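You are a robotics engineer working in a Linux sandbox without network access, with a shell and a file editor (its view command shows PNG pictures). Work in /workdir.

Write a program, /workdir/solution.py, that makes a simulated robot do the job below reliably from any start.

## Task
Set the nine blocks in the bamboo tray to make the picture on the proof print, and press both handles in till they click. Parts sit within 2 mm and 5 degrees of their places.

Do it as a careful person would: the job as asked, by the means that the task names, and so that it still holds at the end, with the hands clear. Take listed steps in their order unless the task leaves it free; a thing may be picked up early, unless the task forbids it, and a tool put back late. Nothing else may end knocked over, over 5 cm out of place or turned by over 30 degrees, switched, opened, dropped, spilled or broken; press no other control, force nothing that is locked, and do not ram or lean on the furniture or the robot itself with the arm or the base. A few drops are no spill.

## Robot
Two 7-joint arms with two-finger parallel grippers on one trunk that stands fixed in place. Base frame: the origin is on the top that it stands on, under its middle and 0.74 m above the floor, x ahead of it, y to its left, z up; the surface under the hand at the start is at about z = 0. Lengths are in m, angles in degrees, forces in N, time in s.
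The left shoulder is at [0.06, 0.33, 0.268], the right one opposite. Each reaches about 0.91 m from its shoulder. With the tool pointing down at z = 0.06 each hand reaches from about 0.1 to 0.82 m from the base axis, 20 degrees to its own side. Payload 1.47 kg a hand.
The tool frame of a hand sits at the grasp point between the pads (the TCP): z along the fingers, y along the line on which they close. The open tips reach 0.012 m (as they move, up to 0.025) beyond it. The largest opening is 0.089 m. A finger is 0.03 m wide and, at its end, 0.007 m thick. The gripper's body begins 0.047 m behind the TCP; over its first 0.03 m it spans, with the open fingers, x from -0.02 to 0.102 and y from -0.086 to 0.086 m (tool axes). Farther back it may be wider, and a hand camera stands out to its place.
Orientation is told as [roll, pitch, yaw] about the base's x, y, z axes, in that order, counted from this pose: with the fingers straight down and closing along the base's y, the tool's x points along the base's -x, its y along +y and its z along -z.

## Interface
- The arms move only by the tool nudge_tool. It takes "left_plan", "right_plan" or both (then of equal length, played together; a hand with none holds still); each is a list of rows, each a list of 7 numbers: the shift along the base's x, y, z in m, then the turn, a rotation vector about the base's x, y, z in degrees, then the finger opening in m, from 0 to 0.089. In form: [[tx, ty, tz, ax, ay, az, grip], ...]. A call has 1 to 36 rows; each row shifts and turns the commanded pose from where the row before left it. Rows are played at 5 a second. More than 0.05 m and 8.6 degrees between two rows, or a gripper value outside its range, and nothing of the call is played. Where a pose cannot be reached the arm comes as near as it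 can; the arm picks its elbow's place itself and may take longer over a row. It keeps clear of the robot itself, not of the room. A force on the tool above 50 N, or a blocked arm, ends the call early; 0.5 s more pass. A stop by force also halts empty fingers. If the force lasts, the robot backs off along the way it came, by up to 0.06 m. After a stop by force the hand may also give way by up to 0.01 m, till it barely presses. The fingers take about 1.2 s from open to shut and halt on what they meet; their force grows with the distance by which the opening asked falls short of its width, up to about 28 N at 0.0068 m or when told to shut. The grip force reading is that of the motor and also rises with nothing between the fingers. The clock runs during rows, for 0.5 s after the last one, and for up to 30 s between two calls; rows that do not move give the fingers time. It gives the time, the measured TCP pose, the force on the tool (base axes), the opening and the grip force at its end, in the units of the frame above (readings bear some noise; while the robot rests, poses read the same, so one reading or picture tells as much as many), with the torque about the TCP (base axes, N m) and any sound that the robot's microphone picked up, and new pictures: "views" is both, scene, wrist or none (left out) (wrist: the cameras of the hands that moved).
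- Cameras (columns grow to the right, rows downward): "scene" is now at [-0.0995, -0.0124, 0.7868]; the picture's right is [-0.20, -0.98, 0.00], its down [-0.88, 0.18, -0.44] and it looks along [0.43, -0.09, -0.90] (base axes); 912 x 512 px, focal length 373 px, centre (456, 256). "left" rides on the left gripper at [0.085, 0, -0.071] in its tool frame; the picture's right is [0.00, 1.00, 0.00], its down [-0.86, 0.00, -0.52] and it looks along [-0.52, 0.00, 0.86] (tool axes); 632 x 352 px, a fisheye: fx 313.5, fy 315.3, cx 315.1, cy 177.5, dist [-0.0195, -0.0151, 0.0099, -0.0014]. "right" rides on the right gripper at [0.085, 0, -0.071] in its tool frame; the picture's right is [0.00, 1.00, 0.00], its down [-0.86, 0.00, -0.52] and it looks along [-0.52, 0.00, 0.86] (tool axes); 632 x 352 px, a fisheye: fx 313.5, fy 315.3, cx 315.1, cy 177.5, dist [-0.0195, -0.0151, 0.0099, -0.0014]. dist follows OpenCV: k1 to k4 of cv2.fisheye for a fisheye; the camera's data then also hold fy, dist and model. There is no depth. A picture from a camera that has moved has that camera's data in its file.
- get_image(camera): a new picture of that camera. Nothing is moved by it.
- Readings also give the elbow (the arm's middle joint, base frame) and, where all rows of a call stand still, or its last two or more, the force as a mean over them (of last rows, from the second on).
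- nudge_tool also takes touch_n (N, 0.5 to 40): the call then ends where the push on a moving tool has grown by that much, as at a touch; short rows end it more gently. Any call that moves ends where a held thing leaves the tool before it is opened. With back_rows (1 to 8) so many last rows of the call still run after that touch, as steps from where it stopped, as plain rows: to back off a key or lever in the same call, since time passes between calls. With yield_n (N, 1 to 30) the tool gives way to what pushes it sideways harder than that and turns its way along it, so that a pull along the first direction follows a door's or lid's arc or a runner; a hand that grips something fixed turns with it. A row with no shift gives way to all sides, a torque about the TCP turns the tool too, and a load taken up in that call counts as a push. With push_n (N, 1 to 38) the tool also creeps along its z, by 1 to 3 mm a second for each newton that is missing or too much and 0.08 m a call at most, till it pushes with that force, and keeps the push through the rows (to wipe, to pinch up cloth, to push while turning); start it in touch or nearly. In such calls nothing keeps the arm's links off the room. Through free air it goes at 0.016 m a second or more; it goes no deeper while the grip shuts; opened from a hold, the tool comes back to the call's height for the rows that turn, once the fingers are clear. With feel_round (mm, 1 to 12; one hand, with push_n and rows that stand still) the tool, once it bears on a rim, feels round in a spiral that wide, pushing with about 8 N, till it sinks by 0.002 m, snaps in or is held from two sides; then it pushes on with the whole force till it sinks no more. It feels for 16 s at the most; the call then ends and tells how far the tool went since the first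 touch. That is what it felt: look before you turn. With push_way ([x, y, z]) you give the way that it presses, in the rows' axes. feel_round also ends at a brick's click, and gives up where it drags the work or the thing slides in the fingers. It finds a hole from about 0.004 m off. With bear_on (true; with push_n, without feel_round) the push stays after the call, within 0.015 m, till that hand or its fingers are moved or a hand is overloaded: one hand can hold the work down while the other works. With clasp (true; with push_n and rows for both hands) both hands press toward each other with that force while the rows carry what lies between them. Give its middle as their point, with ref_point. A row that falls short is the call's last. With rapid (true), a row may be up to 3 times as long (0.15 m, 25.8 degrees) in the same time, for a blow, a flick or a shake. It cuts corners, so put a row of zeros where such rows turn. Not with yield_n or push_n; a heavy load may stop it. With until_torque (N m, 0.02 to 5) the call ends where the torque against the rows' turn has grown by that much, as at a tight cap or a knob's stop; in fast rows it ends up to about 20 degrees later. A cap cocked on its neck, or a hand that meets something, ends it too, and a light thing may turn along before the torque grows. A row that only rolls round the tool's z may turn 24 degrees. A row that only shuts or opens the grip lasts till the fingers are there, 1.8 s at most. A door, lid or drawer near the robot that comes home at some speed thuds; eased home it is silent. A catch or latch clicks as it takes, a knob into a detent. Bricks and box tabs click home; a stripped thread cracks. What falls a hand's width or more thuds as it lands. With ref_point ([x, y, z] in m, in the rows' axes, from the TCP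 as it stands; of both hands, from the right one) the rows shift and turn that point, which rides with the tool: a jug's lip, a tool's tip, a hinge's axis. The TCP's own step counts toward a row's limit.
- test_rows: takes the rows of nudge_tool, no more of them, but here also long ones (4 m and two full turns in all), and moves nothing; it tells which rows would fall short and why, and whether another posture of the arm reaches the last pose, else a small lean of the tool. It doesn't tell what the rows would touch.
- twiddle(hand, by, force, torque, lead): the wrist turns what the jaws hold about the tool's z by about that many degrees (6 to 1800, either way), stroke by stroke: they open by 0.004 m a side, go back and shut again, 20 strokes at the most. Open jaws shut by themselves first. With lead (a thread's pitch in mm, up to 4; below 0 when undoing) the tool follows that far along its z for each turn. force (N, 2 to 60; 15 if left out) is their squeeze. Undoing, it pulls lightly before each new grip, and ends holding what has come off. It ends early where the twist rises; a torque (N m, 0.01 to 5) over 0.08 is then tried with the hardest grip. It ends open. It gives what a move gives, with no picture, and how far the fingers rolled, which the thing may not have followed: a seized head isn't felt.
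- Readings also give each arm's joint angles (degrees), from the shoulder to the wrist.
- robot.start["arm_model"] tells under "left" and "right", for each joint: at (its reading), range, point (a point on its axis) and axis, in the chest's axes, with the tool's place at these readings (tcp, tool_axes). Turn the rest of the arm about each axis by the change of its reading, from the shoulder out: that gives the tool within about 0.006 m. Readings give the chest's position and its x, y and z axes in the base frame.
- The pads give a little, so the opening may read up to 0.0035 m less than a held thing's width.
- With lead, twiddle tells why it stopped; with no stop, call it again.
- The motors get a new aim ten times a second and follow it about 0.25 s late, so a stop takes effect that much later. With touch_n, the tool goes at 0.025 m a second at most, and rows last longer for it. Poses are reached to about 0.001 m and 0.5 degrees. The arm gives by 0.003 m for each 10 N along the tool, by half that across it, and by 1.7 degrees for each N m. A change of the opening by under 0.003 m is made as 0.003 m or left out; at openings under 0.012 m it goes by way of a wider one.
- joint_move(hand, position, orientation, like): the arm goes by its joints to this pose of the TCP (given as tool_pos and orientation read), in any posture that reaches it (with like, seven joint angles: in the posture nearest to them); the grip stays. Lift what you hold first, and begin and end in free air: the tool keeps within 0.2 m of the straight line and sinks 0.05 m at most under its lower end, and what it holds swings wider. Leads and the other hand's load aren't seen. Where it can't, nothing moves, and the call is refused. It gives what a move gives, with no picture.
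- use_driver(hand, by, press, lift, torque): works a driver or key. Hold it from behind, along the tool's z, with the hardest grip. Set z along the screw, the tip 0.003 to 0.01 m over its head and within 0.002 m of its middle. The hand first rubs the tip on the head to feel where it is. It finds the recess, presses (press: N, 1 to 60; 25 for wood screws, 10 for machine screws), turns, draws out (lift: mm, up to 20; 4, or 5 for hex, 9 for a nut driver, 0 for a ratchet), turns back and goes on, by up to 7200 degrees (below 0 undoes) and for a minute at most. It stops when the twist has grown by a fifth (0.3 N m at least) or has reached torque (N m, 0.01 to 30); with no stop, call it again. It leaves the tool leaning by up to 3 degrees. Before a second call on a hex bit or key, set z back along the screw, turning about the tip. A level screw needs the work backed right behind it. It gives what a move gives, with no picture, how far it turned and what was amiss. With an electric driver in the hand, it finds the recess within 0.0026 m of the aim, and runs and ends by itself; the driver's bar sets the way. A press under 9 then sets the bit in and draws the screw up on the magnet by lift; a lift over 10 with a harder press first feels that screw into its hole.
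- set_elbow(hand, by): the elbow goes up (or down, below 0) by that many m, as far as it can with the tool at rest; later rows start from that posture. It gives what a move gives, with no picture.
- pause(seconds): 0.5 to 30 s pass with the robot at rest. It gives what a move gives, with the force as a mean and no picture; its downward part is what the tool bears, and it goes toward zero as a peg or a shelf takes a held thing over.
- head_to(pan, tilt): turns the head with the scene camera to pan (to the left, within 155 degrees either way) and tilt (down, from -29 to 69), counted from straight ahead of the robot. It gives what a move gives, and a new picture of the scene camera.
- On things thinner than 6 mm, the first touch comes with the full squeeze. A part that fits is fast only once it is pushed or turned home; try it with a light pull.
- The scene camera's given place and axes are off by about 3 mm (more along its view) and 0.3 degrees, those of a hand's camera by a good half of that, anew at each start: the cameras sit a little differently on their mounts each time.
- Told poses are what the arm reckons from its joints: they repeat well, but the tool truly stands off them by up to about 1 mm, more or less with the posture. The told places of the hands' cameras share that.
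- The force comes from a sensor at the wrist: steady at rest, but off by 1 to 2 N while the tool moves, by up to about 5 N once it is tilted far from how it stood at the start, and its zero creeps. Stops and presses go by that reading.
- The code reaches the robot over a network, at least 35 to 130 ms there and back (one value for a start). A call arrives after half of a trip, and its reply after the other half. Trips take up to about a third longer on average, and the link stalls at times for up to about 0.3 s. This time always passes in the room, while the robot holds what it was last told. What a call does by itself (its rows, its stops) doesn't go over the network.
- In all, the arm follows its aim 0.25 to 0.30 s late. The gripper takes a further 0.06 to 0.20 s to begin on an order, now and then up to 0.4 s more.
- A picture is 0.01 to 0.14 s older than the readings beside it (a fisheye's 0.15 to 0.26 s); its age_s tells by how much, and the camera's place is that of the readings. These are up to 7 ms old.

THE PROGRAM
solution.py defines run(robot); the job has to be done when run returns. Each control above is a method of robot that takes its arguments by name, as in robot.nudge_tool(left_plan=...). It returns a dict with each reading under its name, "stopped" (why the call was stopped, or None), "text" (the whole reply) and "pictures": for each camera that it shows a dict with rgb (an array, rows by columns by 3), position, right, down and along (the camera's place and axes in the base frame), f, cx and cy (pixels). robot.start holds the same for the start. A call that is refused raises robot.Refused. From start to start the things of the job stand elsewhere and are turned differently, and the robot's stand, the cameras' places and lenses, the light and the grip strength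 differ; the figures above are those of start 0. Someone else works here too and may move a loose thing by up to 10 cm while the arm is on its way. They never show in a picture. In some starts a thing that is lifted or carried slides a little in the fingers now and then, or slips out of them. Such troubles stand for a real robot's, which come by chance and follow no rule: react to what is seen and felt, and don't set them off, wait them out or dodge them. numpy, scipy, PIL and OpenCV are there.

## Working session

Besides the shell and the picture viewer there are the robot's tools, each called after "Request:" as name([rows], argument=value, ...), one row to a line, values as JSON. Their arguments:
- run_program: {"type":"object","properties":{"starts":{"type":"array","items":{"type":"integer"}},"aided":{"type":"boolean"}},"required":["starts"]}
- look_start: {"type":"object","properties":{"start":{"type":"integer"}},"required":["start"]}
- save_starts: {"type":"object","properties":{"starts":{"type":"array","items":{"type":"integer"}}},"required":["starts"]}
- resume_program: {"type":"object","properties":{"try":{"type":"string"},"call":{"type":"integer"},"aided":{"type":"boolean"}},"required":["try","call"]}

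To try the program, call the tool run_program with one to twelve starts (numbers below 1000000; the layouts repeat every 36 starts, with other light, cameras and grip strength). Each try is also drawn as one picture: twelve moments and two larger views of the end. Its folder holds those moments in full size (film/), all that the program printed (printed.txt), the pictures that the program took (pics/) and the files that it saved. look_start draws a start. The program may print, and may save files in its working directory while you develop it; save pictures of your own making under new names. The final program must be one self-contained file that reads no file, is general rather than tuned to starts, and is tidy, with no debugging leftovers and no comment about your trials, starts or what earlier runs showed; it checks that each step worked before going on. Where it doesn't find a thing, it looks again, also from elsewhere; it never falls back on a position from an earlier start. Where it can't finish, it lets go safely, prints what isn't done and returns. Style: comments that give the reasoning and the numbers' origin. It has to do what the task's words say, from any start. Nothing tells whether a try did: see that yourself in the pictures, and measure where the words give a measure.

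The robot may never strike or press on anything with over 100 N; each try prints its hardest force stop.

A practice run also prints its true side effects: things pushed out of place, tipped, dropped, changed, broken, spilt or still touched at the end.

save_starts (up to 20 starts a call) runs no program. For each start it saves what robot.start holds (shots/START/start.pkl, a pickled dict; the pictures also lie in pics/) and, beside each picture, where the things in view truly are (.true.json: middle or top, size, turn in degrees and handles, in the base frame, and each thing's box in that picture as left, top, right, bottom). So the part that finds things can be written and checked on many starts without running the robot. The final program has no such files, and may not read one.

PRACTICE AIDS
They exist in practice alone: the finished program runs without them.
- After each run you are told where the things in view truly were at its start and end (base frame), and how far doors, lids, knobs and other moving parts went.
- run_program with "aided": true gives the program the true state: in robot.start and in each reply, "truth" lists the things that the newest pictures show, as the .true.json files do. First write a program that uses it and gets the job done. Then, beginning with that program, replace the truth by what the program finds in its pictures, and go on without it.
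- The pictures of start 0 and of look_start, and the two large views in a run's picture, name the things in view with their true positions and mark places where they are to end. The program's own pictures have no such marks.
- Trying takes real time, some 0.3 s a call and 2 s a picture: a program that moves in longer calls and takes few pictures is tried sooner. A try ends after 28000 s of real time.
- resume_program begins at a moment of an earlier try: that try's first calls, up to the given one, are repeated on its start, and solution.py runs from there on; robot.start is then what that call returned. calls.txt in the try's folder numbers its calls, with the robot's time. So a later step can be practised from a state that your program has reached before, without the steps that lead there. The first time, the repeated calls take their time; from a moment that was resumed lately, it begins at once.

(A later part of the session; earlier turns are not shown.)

Request:
run_program(starts=[136,137,138,139,140,141,142,143,145,146,147,148], aided=false)

```text
start 136: the program ran to its end; ended at 1062 s after 686 calls; force stops 0; side effects: none; picture: runs/030_start136/film.png
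truly, at the start (base frame, m): bamboo tray middle [0.315, -0.1, 0.019], turned -90.0 degrees; blue picture block middle [0.065, -0.182, 0.006], turned 103.0 degrees; white picture block middle [0.521, 0.187, 0.006], turned 86.0 degrees; yellow picture block middle [0.116, 0.081, 0.006], turned 1.0 degrees; green picture block middle [0.25, -0.305, 0.017], turned -114.0 degrees; red picture block middle [0.395, 0.204, 0.017], turned 33.0 degrees; orange picture block middle [0.08, 0.194, 0.006], turned 136.0 degrees; teal picture block middle [0.511, -0.328, 0.006], turned -30.0 degrees; purple picture block middle [0.325, 0.124, 0.017], turned -61.0 degrees; pink picture block middle [0.403, 0.103, 0.017], turned -156.0 degrees; tray handle middle [0.359, -0.347, 0.018], turned 47.0 degrees; tray handle middle [0.251, -0.484, 0.007], turned 95.0 degrees; picture work board middle [0.31, -0.1, 0.011], turned -90.0 degrees; proof print middle [0.614, -0.104, 0.133], turned -86.0 degrees
truly, at the end (base frame, m): bamboo tray middle [0.315, -0.1, 0.019], turned -90.0 degrees; blue picture block middle [0.375, -0.04, 0.029], turned -90.0 degrees; white picture block middle [0.376, -0.1, 0.029], turned -90.0 degrees; yellow picture block middle [0.375, -0.16, 0.029], turned -90.0 degrees; green picture block middle [0.316, -0.04, 0.029], turned -90.0 degrees; red picture block middle [0.315, -0.099, 0.029], turned -90.0 degrees; orange picture block middle [0.315, -0.16, 0.029], turned -90.0 degrees; teal picture block middle [0.255, -0.039, 0.029], turned -90.0 degrees; purple picture block middle [0.255, -0.1, 0.029], turned -90.0 degrees; pink picture block middle [0.255, -0.159, 0.029], turned -90.0 degrees; tray handle middle [0.315, -0.208, 0.041], turned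 -90.0 degrees; tray handle middle [0.315, 0.008, 0.041], turned 90.0 degrees; white printed t-shirt middle [0.236, 0.565, 0.024], its own corners (two of the hem, then the upper outer ends) [[0.229, 0.595, 0.001], [0.217, 0.573, 0.001], [0.26, 0.516, 0.001], [0.156, 0.581, 0.007]], the middle of its top edge [0.297, 0.566, 0.01], 23% lying open
Done: the nine blocks make the picture, and both handles have clicked home.

start 137: the program ran to its end; ended at 943 s after 610 calls; force stops 0; side effects: none; picture: runs/030_start137/film.png
truly, at the start (base frame, m): bamboo tray middle [0.315, 0.0, 0.019], turned -90.0 degrees; blue picture block middle [0.098, -0.166, 0.006], turned -107.0 degrees; white picture block middle [0.234, 0.296, 0.017], turned 45.0 degrees; yellow picture block middle [0.056, 0.178, 0.006], turned -38.0 degrees; green picture block middle [0.253, -0.402, 0.006], turned -27.0 degrees; red picture block middle [0.385, 0.206, 0.017], turned -40.0 degrees; orange picture block middle [0.228, 0.221, 0.017], turned 103.0 degrees; teal picture block middle [0.411, -0.265, 0.017], turned 172.0 degrees; purple picture block middle [0.462, 0.223, 0.012], turned -156.0 degrees; pink picture block middle [0.508, 0.353, 0.006], turned 60.0 degrees; tray handle middle [0.198, -0.128, 0.018], turned -166.0 degrees; tray handle middle [0.221, -0.289, 0.018], turned 13.0 degrees; proof print middle [0.602, -0.031, 0.133], turned -96.0 degrees; picture work board middle [0.31, 0.0, 0.011], turned -90.0 degrees; white printed t-shirt middle [0.236, 0.666, 0.024], its own corners (two of the hem, then the upper outer ends) [[0.229, 0.695, 0.001], [0.217, 0.673, 0.001], [0.259, 0.616, 0.001], [0.155, 0.682, 0.007]], the middle of its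 top edge [0.297, 0.666, 0.01], 23% lying open
truly, at the end (base frame, m): bamboo tray middle [0.315, 0.0, 0.019], turned -90.0 degrees; blue picture block middle [0.375, 0.06, 0.029], turned -90.0 degrees; white picture block middle [0.375, 0.001, 0.029], turned -90.0 degrees; yellow picture block middle [0.375, -0.06, 0.029], turned -90.0 degrees; green picture block middle [0.315, 0.061, 0.029], turned -90.0 degrees; red picture block middle [0.315, 0.0, 0.029], turned -91.0 degrees; orange picture block middle [0.316, -0.059, 0.029], turned -90.0 degrees; teal picture block middle [0.255, 0.06, 0.029], turned -90.0 degrees; purple picture block middle [0.256, 0.0, 0.029], turned -90.0 degrees; pink picture block middle [0.255, -0.06, 0.029], turned -89.0 degrees; tray handle middle [0.315, -0.108, 0.041], turned -90.0 degrees; tray handle middle [0.315, 0.108, 0.041], turned -90.0 degrees
Done: the nine blocks make the picture, and both handles have clicked home.

start 138: the program ran to its end; ended at 913 s after 601 calls; force stops 0; side effects: none; picture: runs/030_start138/film.png
truly, at the start (base frame, m): bamboo tray middle [0.286, 0.017, 0.019], turned -94.0 degrees; blue picture block middle [0.268, -0.167, 0.017], turned -97.0 degrees; white picture block middle [0.477, 0.287, 0.006], turned -175.0 degrees; yellow picture block middle [0.335, 0.243, 0.017], turned 50.0 degrees; green picture block middle [0.133, -0.155, 0.014], turned 56.0 degrees; red picture block middle [0.3, 0.363, 0.017], turned -144.0 degrees; orange picture block middle [0.2, 0.21, 0.017], turned 29.0 degrees; teal picture block middle [0.364, -0.264, 0.017], turned 128.0 degrees; purple picture block middle [0.434, 0.171, 0.012], turned -96.0 degrees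; pink picture block middle [0.216, 0.285, 0.017], turned 138.0 degrees; tray handle middle [0.439, -0.196, 0.007], turned 52.0 degrees; tray handle middle [0.269, -0.382, 0.007], turned -157.0 degrees; proof print middle [0.57, -0.004, 0.133], turned -94.0 degrees; picture work board middle [0.281, 0.017, 0.011], turned -94.0 degrees; white printed t-shirt middle [0.236, 0.666, 0.024], its own corners (two of the hem, then the upper outer ends) [[0.229, 0.695, 0.001], [0.217, 0.673, 0.001], [0.259, 0.616, 0.001], [0.155, 0.682, 0.007]], the middle of its top edge [0.297, 0.666, 0.01], 23% lying open
truly, at the end (base frame, m): bamboo tray middle [0.286, 0.017, 0.019], turned -94.0 degrees; blue picture block middle [0.35, 0.072, 0.029], turned -94.0 degrees; white picture block middle [0.346, 0.013, 0.029], turned -94.0 degrees; yellow picture block middle [0.342, -0.048, 0.029], turned -94.0 degrees; green picture block middle [0.29, 0.077, 0.029], turned -94.0 degrees; red picture block middle [0.286, 0.017, 0.029], turned -95.0 degrees; orange picture block middle [0.283, -0.042, 0.029], turned -94.0 degrees; teal picture block middle [0.23, 0.081, 0.029], turned -94.0 degrees; purple picture block middle [0.226, 0.022, 0.029], turned -94.0 degrees; pink picture block middle [0.222, -0.038, 0.029], turned -94.0 degrees; tray handle middle [0.294, 0.125, 0.041], turned -94.0 degrees; tray handle middle [0.279, -0.091, 0.041], turned 86.0 degrees
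Done: the nine blocks make the picture, and both handles have clicked home.

start 139: the program ran to its end; ended at 913 s after 628 calls; force stops 0; side effects: none; picture: runs/030_start139/film.png
truly, at the start (base frame, m): bamboo tray middle [0.265, -0.15, 0.019], turned -90.0 degrees; blue picture block middle [0.383, -0.35, 0.017], turned -5.0 degrees; white picture block middle [0.279, 0.165, 0.017], turned -95.0 degrees; yellow picture block middle [0.334, 0.24, 0.006], turned -113.0 degrees; green picture block middle [-0.001, -0.206, 0.006], turned -76.0 degrees; red picture block middle [0.163, 0.127, 0.017], turned 71.0 degrees; orange picture block middle [0.159, 0.046, 0.017], turned 167.0 degrees; teal picture block middle [0.225, -0.519, 0.012], turned 91.0 degrees; purple picture block middle [0.413, -0.056, 0.011], turned 73.0 degrees; pink picture block middle [0.446, 0.118, 0.006], turned -164.0 degrees; tray handle middle [0.26, -0.412, 0.035], turned -90.0 degrees; tray handle middle [0.292, -0.548, 0.013], turned -90.0 degrees; proof print middle [0.557, -0.094, 0.133], turned -87.0 degrees; picture work board middle [0.26, -0.15, 0.011], turned -90.0 degrees
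truly, at the end (base frame, m): bamboo tray middle [0.265, -0.15, 0.019], turned -90.0 degrees; blue picture block middle [0.326, -0.09, 0.029], turned -90.0 degrees; white picture block middle [0.325, -0.15, 0.029], turned -90.0 degrees; yellow picture block middle [0.325, -0.21, 0.029], turned -90.0 degrees; green picture block middle [0.266, -0.09, 0.029], turned -90.0 degrees; red picture block middle [0.265, -0.15, 0.029], turned -90.0 degrees; orange picture block middle [0.266, -0.21, 0.029], turned -90.0 degrees; teal picture block middle [0.206, -0.09, 0.029], turned -90.0 degrees; purple picture block middle [0.205, -0.15, 0.029], turned -90.0 degrees; pink picture block middle [0.205, -0.21, 0.029], turned -90.0 degrees; tray handle middle [0.265, -0.258, 0.041], turned -90.0 degrees; tray handle middle [0.265, -0.042, 0.041], turned 90.0 degrees; white printed t-shirt middle [0.186, 0.516, 0.024], its own corners (two of the hem, then the upper outer ends) [[0.179, 0.545, 0.001], [0.167, 0.523, 0.001], [0.209, 0.466, 0.001], [0.106, 0.532, 0.007]], the middle of its top edge [0.247, 0.516, 0.01], 23% lying open; picture work board middle [0.26, -0.15, 0.011], turned -90.0 degrees
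Done: the nine blocks make the picture, and both handles have clicked home.

start 140: the program ran to its end; ended at 992 s after 669 calls; force stops 0; side effects: none; picture: runs/030_start140/film.png
truly, at the start (base frame, m): bamboo tray middle [0.315, -0.2, 0.019], turned -90.0 degrees; blue picture block middle [0.473, -0.123, 0.006], turned 1.0 degrees; white picture block middle [0.319, 0.031, 0.017], turned 93.0 degrees; yellow picture block middle [0.268, 0.146, 0.017], turned 37.0 degrees; green picture block middle [0.164, -0.415, 0.012], turned 31.0 degrees; red picture block middle [0.544, -0.03, 0.006], turned 99.0 degrees; orange picture block middle [0.178, 0.079, 0.015], turned -173.0 degrees; teal picture block middle [0.449, -0.531, 0.013], turned 97.0 degrees; purple picture block middle [0.029, -0.118, 0.006], turned -108.0 degrees; pink picture block middle [0.456, -0.006, 0.012], turned -73.0 degrees; tray handle middle [0.285, -0.588, 0.007], turned -80.0 degrees; tray handle middle [0.392, -0.503, 0.018], turned -22.0 degrees; proof print middle [0.613, -0.251, 0.133], turned -92.0 degrees; picture work board middle [0.31, -0.2, 0.011], turned -90.0 degrees
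truly, at the end (base frame, m): bamboo tray middle [0.315, -0.2, 0.019], turned -90.0 degrees; blue picture block middle [0.376, -0.141, 0.029], turned -90.0 degrees; white picture block middle [0.376, -0.201, 0.029], turned -90.0 degrees; yellow picture block middle [0.376, -0.26, 0.029], turned -90.0 degrees; green picture block middle [0.316, -0.14, 0.029], turned -90.0 degrees; red picture block middle [0.315, -0.2, 0.029], turned -91.0 degrees; orange picture block middle [0.316, -0.26, 0.029], turned -90.0 degrees; teal picture block middle [0.255, -0.14, 0.029], turned -89.0 degrees; purple picture block middle [0.255, -0.201, 0.029], turned -90.0 degrees; pink picture block middle [0.255, -0.26, 0.029], turned -90.0 degrees; tray handle middle [0.315, -0.308, 0.041], turned -90.0 degrees; tray handle middle [0.315, -0.092, 0.041], turned -90.0 degrees; white printed t-shirt middle [0.236, 0.466, 0.024], its own corners (two of the hem, then the upper outer ends) [[0.229, 0.495, 0.001], [0.217, 0.473, 0.001], [0.259, 0.416, 0.001], [0.156, 0.482, 0.007]], the middle of its top edge [0.297, 0.466, 0.01], 23% lying open; picture work board middle [0.31, -0.2, 0.011], turned -90.0 degrees
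Done: the nine blocks make the picture, and both handles have clicked home.

start 141: the program ran to its end; ended at 1017 s after 675 calls; force stops 0; side effects: none; picture: runs/030_start141/film.png
truly, at the start (base frame, m): bamboo tray middle [0.271, 0.005, 0.019], turned 78.0 degrees; blue picture block middle [0.465, -0.253, 0.006], turned -83.0 degrees; white picture block middle [0.196, 0.219, 0.017], turned 0.0 degrees; yellow picture block middle [0.495, 0.265, 0.006], turned 21.0 degrees; green picture block middle [0.259, -0.199, 0.017], turned 176.0 degrees; red picture block middle [0.496, 0.18, 0.006], turned 157.0 degrees; orange picture block middle [0.346, 0.333, 0.017], turned 47.0 degrees; teal picture block middle [0.119, -0.094, 0.006], turned -91.0 degrees; purple picture block middle [0.375, 0.232, 0.017], turned 67.0 degrees; pink picture block middle [0.298, 0.23, 0.017], turned 142.0 degrees; tray handle middle [0.169, -0.238, 0.018], turned 152.0 degrees; tray handle middle [0.263, -0.39, 0.007], turned 71.0 degrees; proof print middle [0.622, -0.043, 0.133], turned -90.0 degrees; picture work board middle [0.289, -0.004, 0.011], turned -93.0 degrees; white printed t-shirt middle [0.236, 0.665, 0.024], its own corners (two of the hem, then the upper outer ends) [[0.229, 0.695, 0.001], [0.217, 0.673, 0.001], [0.26, 0.616, 0.001], [0.156, 0.681, 0.007]], the middle of its top edge [0.297, 0.666, 0.01], 23% lying open
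truly, at the end (base frame, m): bamboo tray middle [0.271, 0.004, 0.019], turned 78.0 degrees; blue picture block middle [0.343, 0.052, 0.029], turned -102.0 degrees; white picture block middle [0.33, -0.008, 0.029], turned -102.0 degrees; yellow picture block middle [0.317, -0.067, 0.029], turned -102.0 degrees; green picture block middle [0.284, 0.063, 0.029], turned -102.0 degrees; red picture block middle [0.271, 0.004, 0.029], turned -102.0 degrees; orange picture block middle [0.258, -0.054, 0.029], turned -102.0 degrees; teal picture block middle [0.224, 0.075, 0.029], turned -102.0 degrees; purple picture block middle [0.212, 0.016, 0.029], turned -102.0 degrees; pink picture block middle [0.201, -0.042, 0.029], turned -101.0 degrees; tray handle middle [0.249, -0.101, 0.041], turned 78.0 degrees; tray handle middle [0.293, 0.11, 0.041], turned 78.0 degrees
Done: the nine blocks make the picture, and both handles have clicked home.

start 142: the program ran to its end; ended at 1024 s after 686 calls; force stops 0; side effects: none; picture: runs/030_start142/film.png
truly, at the start (base frame, m): bamboo tray middle [0.267, -0.133, 0.018], turned -9.0 degrees; blue picture block middle [0.459, -0.22, 0.012], turned -21.0 degrees; white picture block middle [0.245, 0.253, 0.013], turned -78.0 degrees; yellow picture block middle [0.208, 0.048, 0.017], turned -162.0 degrees; green picture block middle [0.343, -0.301, 0.017], turned 52.0 degrees; red picture block middle [0.366, 0.029, 0.017], turned -52.0 degrees; orange picture block middle [0.471, 0.191, 0.012], turned -43.0 degrees; teal picture block middle [0.426, -0.324, 0.017], turned 101.0 degrees; purple picture block middle [0.081, 0.094, 0.006], turned -111.0 degrees; pink picture block middle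 [0.278, 0.055, 0.017], turned -96.0 degrees; tray handle middle [0.43, -0.41, 0.018], turned -48.0 degrees; tray handle middle [0.292, -0.513, 0.007], turned -130.0 degrees; proof print middle [0.621, -0.117, 0.133], turned -89.0 degrees; picture work board middle [0.313, -0.115, 0.011], turned -92.0 degrees
truly, at the end (base frame, m): bamboo tray middle [0.268, -0.133, 0.018], turned -9.0 degrees; blue picture block middle [0.218, -0.065, 0.027], turned -8.0 degrees; white picture block middle [0.276, -0.073, 0.028], turned -9.0 degrees; yellow picture block middle [0.336, -0.083, 0.029], turned -9.0 degrees; green picture block middle [0.208, -0.124, 0.027], turned -9.0 degrees; red picture block middle [0.267, -0.133, 0.028], turned -9.0 degrees; orange picture block middle [0.326, -0.143, 0.029], turned -8.0 degrees; teal picture block middle [0.199, -0.183, 0.027], turned -9.0 degrees; purple picture block middle [0.258, -0.193, 0.028], turned -9.0 degrees; pink picture block middle [0.318, -0.201, 0.029], turned -9.0 degrees; tray handle middle [0.374, -0.149, 0.041], turned -9.0 degrees; tray handle middle [0.161, -0.117, 0.039], turned -9.0 degrees
Done: the nine blocks make the picture, and both handles have clicked home.

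start 143: the program ran to its end; ended at 865 s after 590 calls; force stops 0; side effects: none; picture: runs/030_start143/film.png
truly, at the start (base frame, m): bamboo tray middle [0.33, -0.064, 0.019], turned -89.0 degrees; blue picture block middle [0.188, -0.178, 0.013], turned -18.0 degrees; white picture block middle [0.177, 0.112, 0.012], turned 49.0 degrees; yellow picture block middle [0.433, 0.147, 0.017], turned 120.0 degrees; green picture block middle [0.361, -0.24, 0.017], turned -115.0 degrees; red picture block middle [0.092, 0.108, 0.006], turned -152.0 degrees; orange picture block middle [0.258, 0.152, 0.017], turned 174.0 degrees; teal picture block middle [0.214, -0.33, 0.017], turned -162.0 degrees; purple picture block middle [0.567, 0.203, 0.006], turned 111.0 degrees; pink picture block middle [0.327, 0.23, 0.017], turned -37.0 degrees; tray handle middle [0.484, -0.267, 0.007], turned 175.0 degrees; tray handle middle [0.357, -0.344, 0.035], turned -164.0 degrees; picture work board middle [0.325, -0.064, 0.011], turned -89.0 degrees; proof print middle [0.602, -0.034, 0.133], turned -85.0 degrees
truly, at the end (base frame, m): bamboo tray middle [0.33, -0.064, 0.019], turned -89.0 degrees; blue picture block middle [0.39, -0.003, 0.029], turned -89.0 degrees; white picture block middle [0.39, -0.064, 0.029], turned -89.0 degrees; yellow picture block middle [0.391, -0.124, 0.029], turned -89.0 degrees; green picture block middle [0.331, -0.005, 0.029], turned -89.0 degrees; red picture block middle [0.33, -0.064, 0.029], turned -90.0 degrees; orange picture block middle [0.33, -0.124, 0.029], turned -89.0 degrees; teal picture block middle [0.27, -0.005, 0.029], turned -89.0 degrees; purple picture block middle [0.27, -0.065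, 0.029], turned -89.0 degrees; pink picture block middle [0.271, -0.125, 0.029], turned -90.0 degrees; tray handle middle [0.332, -0.172, 0.041], turned 90.0 degrees; tray handle middle [0.329, 0.044, 0.041], turned -90.0 degrees
Done: the nine blocks make the picture, and both handles have clicked home.

start 145: the program ran to its end; ended at 955 s after 647 calls; force stops 0; side effects: none; picture: runs/030_start145/film.png
truly, at the start (base frame, m): bamboo tray middle [0.353, -0.112, 0.018], turned 178.0 degrees; blue picture block middle [0.31, -0.285, 0.017], turned -93.0 degrees; white picture block middle [0.266, 0.108, 0.017], turned 121.0 degrees; yellow picture block middle [0.454, 0.125, 0.012], turned 179.0 degrees; green picture block middle [0.036, -0.183, 0.006], turned 156.0 degrees; red picture block middle [0.451, 0.063, 0.013], turned -5.0 degrees; orange picture block middle [0.138, -0.189, 0.006], turned -125.0 degrees; teal picture block middle [0.509, -0.348, 0.006], turned -161.0 degrees; purple picture block middle [0.378, 0.053, 0.017], turned 152.0 degrees; pink picture block middle [0.097, 0.076, 0.006], turned -12.0 degrees; tray handle middle [0.31, -0.362, 0.035], turned -90.0 degrees; tray handle middle [0.202, -0.413, 0.018], turned 140.0 degrees; picture work board middle [0.31, -0.1, 0.011], turned -90.0 degrees; proof print middle [0.605, -0.118, 0.133], turned -87.0 degrees
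truly, at the end (base frame, m): bamboo tray middle [0.354, -0.112, 0.018], turned 178.0 degrees; blue picture block middle [0.296, -0.051, 0.029], turned -2.0 degrees; white picture block middle [0.356, -0.052, 0.028], turned -1.0 degrees; yellow picture block middle [0.416, -0.054, 0.027], turned -2.0 degrees; green picture block middle [0.294, -0.111, 0.029], turned -2.0 degrees; red picture block middle [0.353, -0.111, 0.028], turned -2.0 degrees; orange picture block middle [0.414, -0.114, 0.027], turned -2.0 degrees; teal picture block middle [0.293, -0.17, 0.029], turned -2.0 degrees; purple picture block middle [0.352, -0.171, 0.028], turned -1.0 degrees; pink picture block middle [0.412, -0.174, 0.027], turned -1.0 degrees; tray handle middle [0.462, -0.115, 0.039], turned -1.0 degrees; tray handle middle [0.246, -0.109, 0.041], turned 178.0 degrees; white printed t-shirt middle [0.236, 0.566, 0.024], its own corners (two of the hem, then the upper outer ends) [[0.229, 0.595, 0.001], [0.217, 0.573, 0.001], [0.259, 0.516, 0.001], [0.155, 0.582, 0.007]], the middle of its top edge [0.297, 0.566, 0.01], 23% lying open
Done: the nine blocks make the picture, and both handles have clicked home.

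start 146: the program ran to its end; ended at 2414 s after 1457 calls; force stops 1, the hardest at 57 N; side effects: none; picture: runs/030_start146/film.png
truly, at the start (base frame, m): bamboo tray middle [0.321, -0.129, 0.019], turned -90.0 degrees; blue picture block middle [0.445, -0.404, 0.015], turned -133.0 degrees; white picture block middle [0.388, 0.128, 0.017], turned -90.0 degrees; yellow picture block middle [0.465, 0.16, 0.012], turned -101.0 degrees; green picture block middle [0.173, -0.275, 0.013], turned 23.0 degrees; red picture block middle [0.356, 0.214, 0.017], turned 11.0 degrees; orange picture block middle [0.233, 0.128, 0.017], turned 79.0 degrees; teal picture block middle [0.34, -0.498, 0.012], turned -75.0 degrees; purple picture block middle [0.323, 0.042, 0.017], turned -113.0 degrees; pink picture block middle [0.089, 0.056, 0.006], turned 46.0 degrees; tray handle middle [0.494, -0.321, 0.007], turned 92.0 degrees; tray handle middle [0.216, -0.447, 0.018], turned -173.0 degrees; proof print middle [0.607, -0.062, 0.133], turned -97.0 degrees; picture work board middle [0.316, -0.129, 0.011], turned -90.0 degrees
truly, at the end (base frame, m): bamboo tray middle [0.222, -0.107, 0.019], turned 59.0 degrees; blue picture block middle [0.146, -0.141, 0.033], turned 60.0 degrees; white picture block middle [0.172, -0.075, 0.029], turned 59.0 degrees; yellow picture block middle [0.203, -0.024, 0.029], turned 59.0 degrees; green picture block middle [0.192, -0.158, 0.029], turned 59.0 degrees; red picture block middle [0.219, -0.104, 0.031], turned 59.0 degrees; orange picture block middle [0.254, -0.055, 0.029], turned 59.0 degrees; teal picture block middle [0.243, -0.189, 0.029], turned 58.0 degrees; purple picture block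 middle [0.274, -0.138, 0.029], turned 59.0 degrees; pink picture block middle [0.305, -0.086, 0.029], turned 59.0 degrees; tray handle middle [0.279, -0.015, 0.041], turned -121.0 degrees; tray handle middle [0.166, -0.199, 0.041], turned 59.0 degrees; white printed t-shirt middle [0.236, 0.566, 0.024], its own corners (two of the hem, then the upper outer ends) [[0.229, 0.595, 0.001], [0.217, 0.573, 0.001], [0.259, 0.516, 0.001], [0.155, 0.582, 0.007]], the middle of its top edge [0.297, 0.566, 0.01], 23% lying open
Not done: three rounds of tries were not enough.
Not in place: block in row 1, column 1; handle 2

start 147: the program ran to its end; ended at 1008 s after 676 calls; force stops 0; side effects: none; picture: runs/030_start147/film.png
truly, at the start (base frame, m): bamboo tray middle [0.276, 0.011, 0.019], turned 19.0 degrees; blue picture block middle [0.052, -0.19, 0.006], turned 62.0 degrees; white picture block middle [0.287, 0.393, 0.006], turned 127.0 degrees; yellow picture block middle [0.426, 0.34, 0.017], turned 33.0 degrees; green picture block middle [0.493, -0.231, 0.006], turned 71.0 degrees; red picture block middle [0.501, 0.183, 0.006], turned 16.0 degrees; orange picture block middle [0.291, 0.301, 0.017], turned -122.0 degrees; teal picture block middle [0.242, -0.172, 0.017], turned 102.0 degrees; purple picture block middle [0.311, 0.224, 0.017], turned 32.0 degrees; pink picture block middle [0.126, 0.203, 0.006], turned 108.0 degrees; tray handle middle [0.257, -0.377, 0.011], turned -75.0 degrees; tray handle middle [0.257, -0.241, 0.033], turned 104.0 degrees; picture work board middle [0.31, 0.0, 0.011], turned -90.0 degrees; proof print middle [0.621, -0.032, 0.133], turned -89.0 degrees; white printed t-shirt middle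 [0.236, 0.666, 0.024], its own corners (two of the hem, then the upper outer ends) [[0.229, 0.695, 0.001], [0.217, 0.673, 0.001], [0.259, 0.616, 0.001], [0.155, 0.682, 0.007]], the middle of its top edge [0.297, 0.666, 0.01], 23% lying open
truly, at the end (base frame, m): bamboo tray middle [0.276, 0.011, 0.019], turned 19.0 degrees; blue picture block middle [0.353, -0.026, 0.029], turned -161.0 degrees; white picture block middle [0.296, -0.046, 0.029], turned -160.0 degrees; yellow picture block middle [0.24, -0.065, 0.029], turned -161.0 degrees; green picture block middle [0.333, 0.031, 0.029], turned -161.0 degrees; red picture block middle [0.276, 0.012, 0.029], turned -161.0 degrees; orange picture block middle [0.219, -0.009, 0.029], turned -161.0 degrees; teal picture block middle [0.313, 0.087, 0.029], turned -161.0 degrees; purple picture block middle [0.257, 0.068, 0.029], turned -161.0 degrees; pink picture block middle [0.2, 0.047, 0.029], turned -161.0 degrees; tray handle middle [0.378, 0.047, 0.041], turned -161.0 degrees; tray handle middle [0.174, -0.025, 0.041], turned -161.0 degrees
Done: the nine blocks make the picture, and both handles have clicked home.

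start 148: the program ran to its end; ended at 980 s after 691 calls; force stops 0; side effects: none; picture: runs/030_start148/film.png
truly, at the start (base frame, m): bamboo tray middle [0.352, -0.087, 0.019], turned -89.0 degrees; blue picture block middle [0.043, -0.192, 0.006], turned -50.0 degrees; white picture block middle [0.305, 0.19, 0.017], turned 73.0 degrees; yellow picture block middle [0.044, 0.143, 0.006], turned 109.0 degrees; green picture block middle [0.283, -0.294, 0.017], turned 52.0 degrees; red picture block middle [0.292, 0.254, 0.017], turned 177.0 degrees; orange picture block middle [0.306, 0.088, 0.017], turned -165.0 degrees; teal picture block middle [0.242, -0.512, 0.006], turned 79.0 degrees; purple picture block middle [0.442, 0.139, 0.017], turned 44.0 degrees; pink picture block middle [0.447, 0.235, 0.017], turned -95.0 degrees; tray handle middle [0.447, -0.331, 0.018], turned 166.0 degrees; tray handle middle [0.457, -0.4, 0.018], turned 55.0 degrees; proof print middle [0.605, -0.042, 0.133], turned -84.0 degrees; picture work board middle [0.347, -0.087, 0.011], turned -89.0 degrees
truly, at the end (base frame, m): bamboo tray middle [0.351, -0.088, 0.019], turned -89.0 degrees; blue picture block middle [0.41, -0.027, 0.029], turned -89.0 degrees; white picture block middle [0.411, -0.087, 0.029], turned -89.0 degrees; yellow picture block middle [0.412, -0.147, 0.029], turned -89.0 degrees; green picture block middle [0.35, -0.027, 0.029], turned -89.0 degrees; red picture block middle [0.351, -0.088, 0.029], turned -90.0 degrees; orange picture block middle [0.352, -0.148, 0.029], turned -89.0 degrees; teal picture block middle [0.29, -0.028, 0.029], turned -89.0 degrees; purple picture block middle [0.291, -0.089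, 0.029], turned -90.0 degrees; pink picture block middle [0.291, -0.148, 0.029], turned -90.0 degrees; tray handle middle [0.352, -0.196, 0.041], turned -89.0 degrees; tray handle middle [0.35, 0.02, 0.041], turned -89.0 degrees; white printed t-shirt middle [0.236, 0.565, 0.024], its own corners (two of the hem, then the upper outer ends) [[0.229, 0.595, 0.001], [0.217, 0.573, 0.001], [0.26, 0.516, 0.001], [0.156, 0.581, 0.007]], the middle of its top edge [0.297, 0.566, 0.01], 23% lying open
Done: the nine blocks make the picture, and both handles have clicked home.
```

```bash
cd /workdir; md5sum solution.py; ls runs/030_start146; cat runs/030_start146/printed.txt; wc -l runs/030_start146/calls.txt src/*
```

```text
43124024c0f70f8409b7c856bb533ad2  solution.py
calls.txt
film
film.png
pics
printed.txt
solution.py
Not done: three rounds of tries were not enough.
Not in place: block in row 1, column 1; handle 2
  1457 runs/030_start146/calls.txt
   340 src/p1_geometry.py
   724 src/p2_vision.py
   270 src/p3_motion.py
   357 src/p4_scene.py
   637 src/p5_task.py
  3785 total
```

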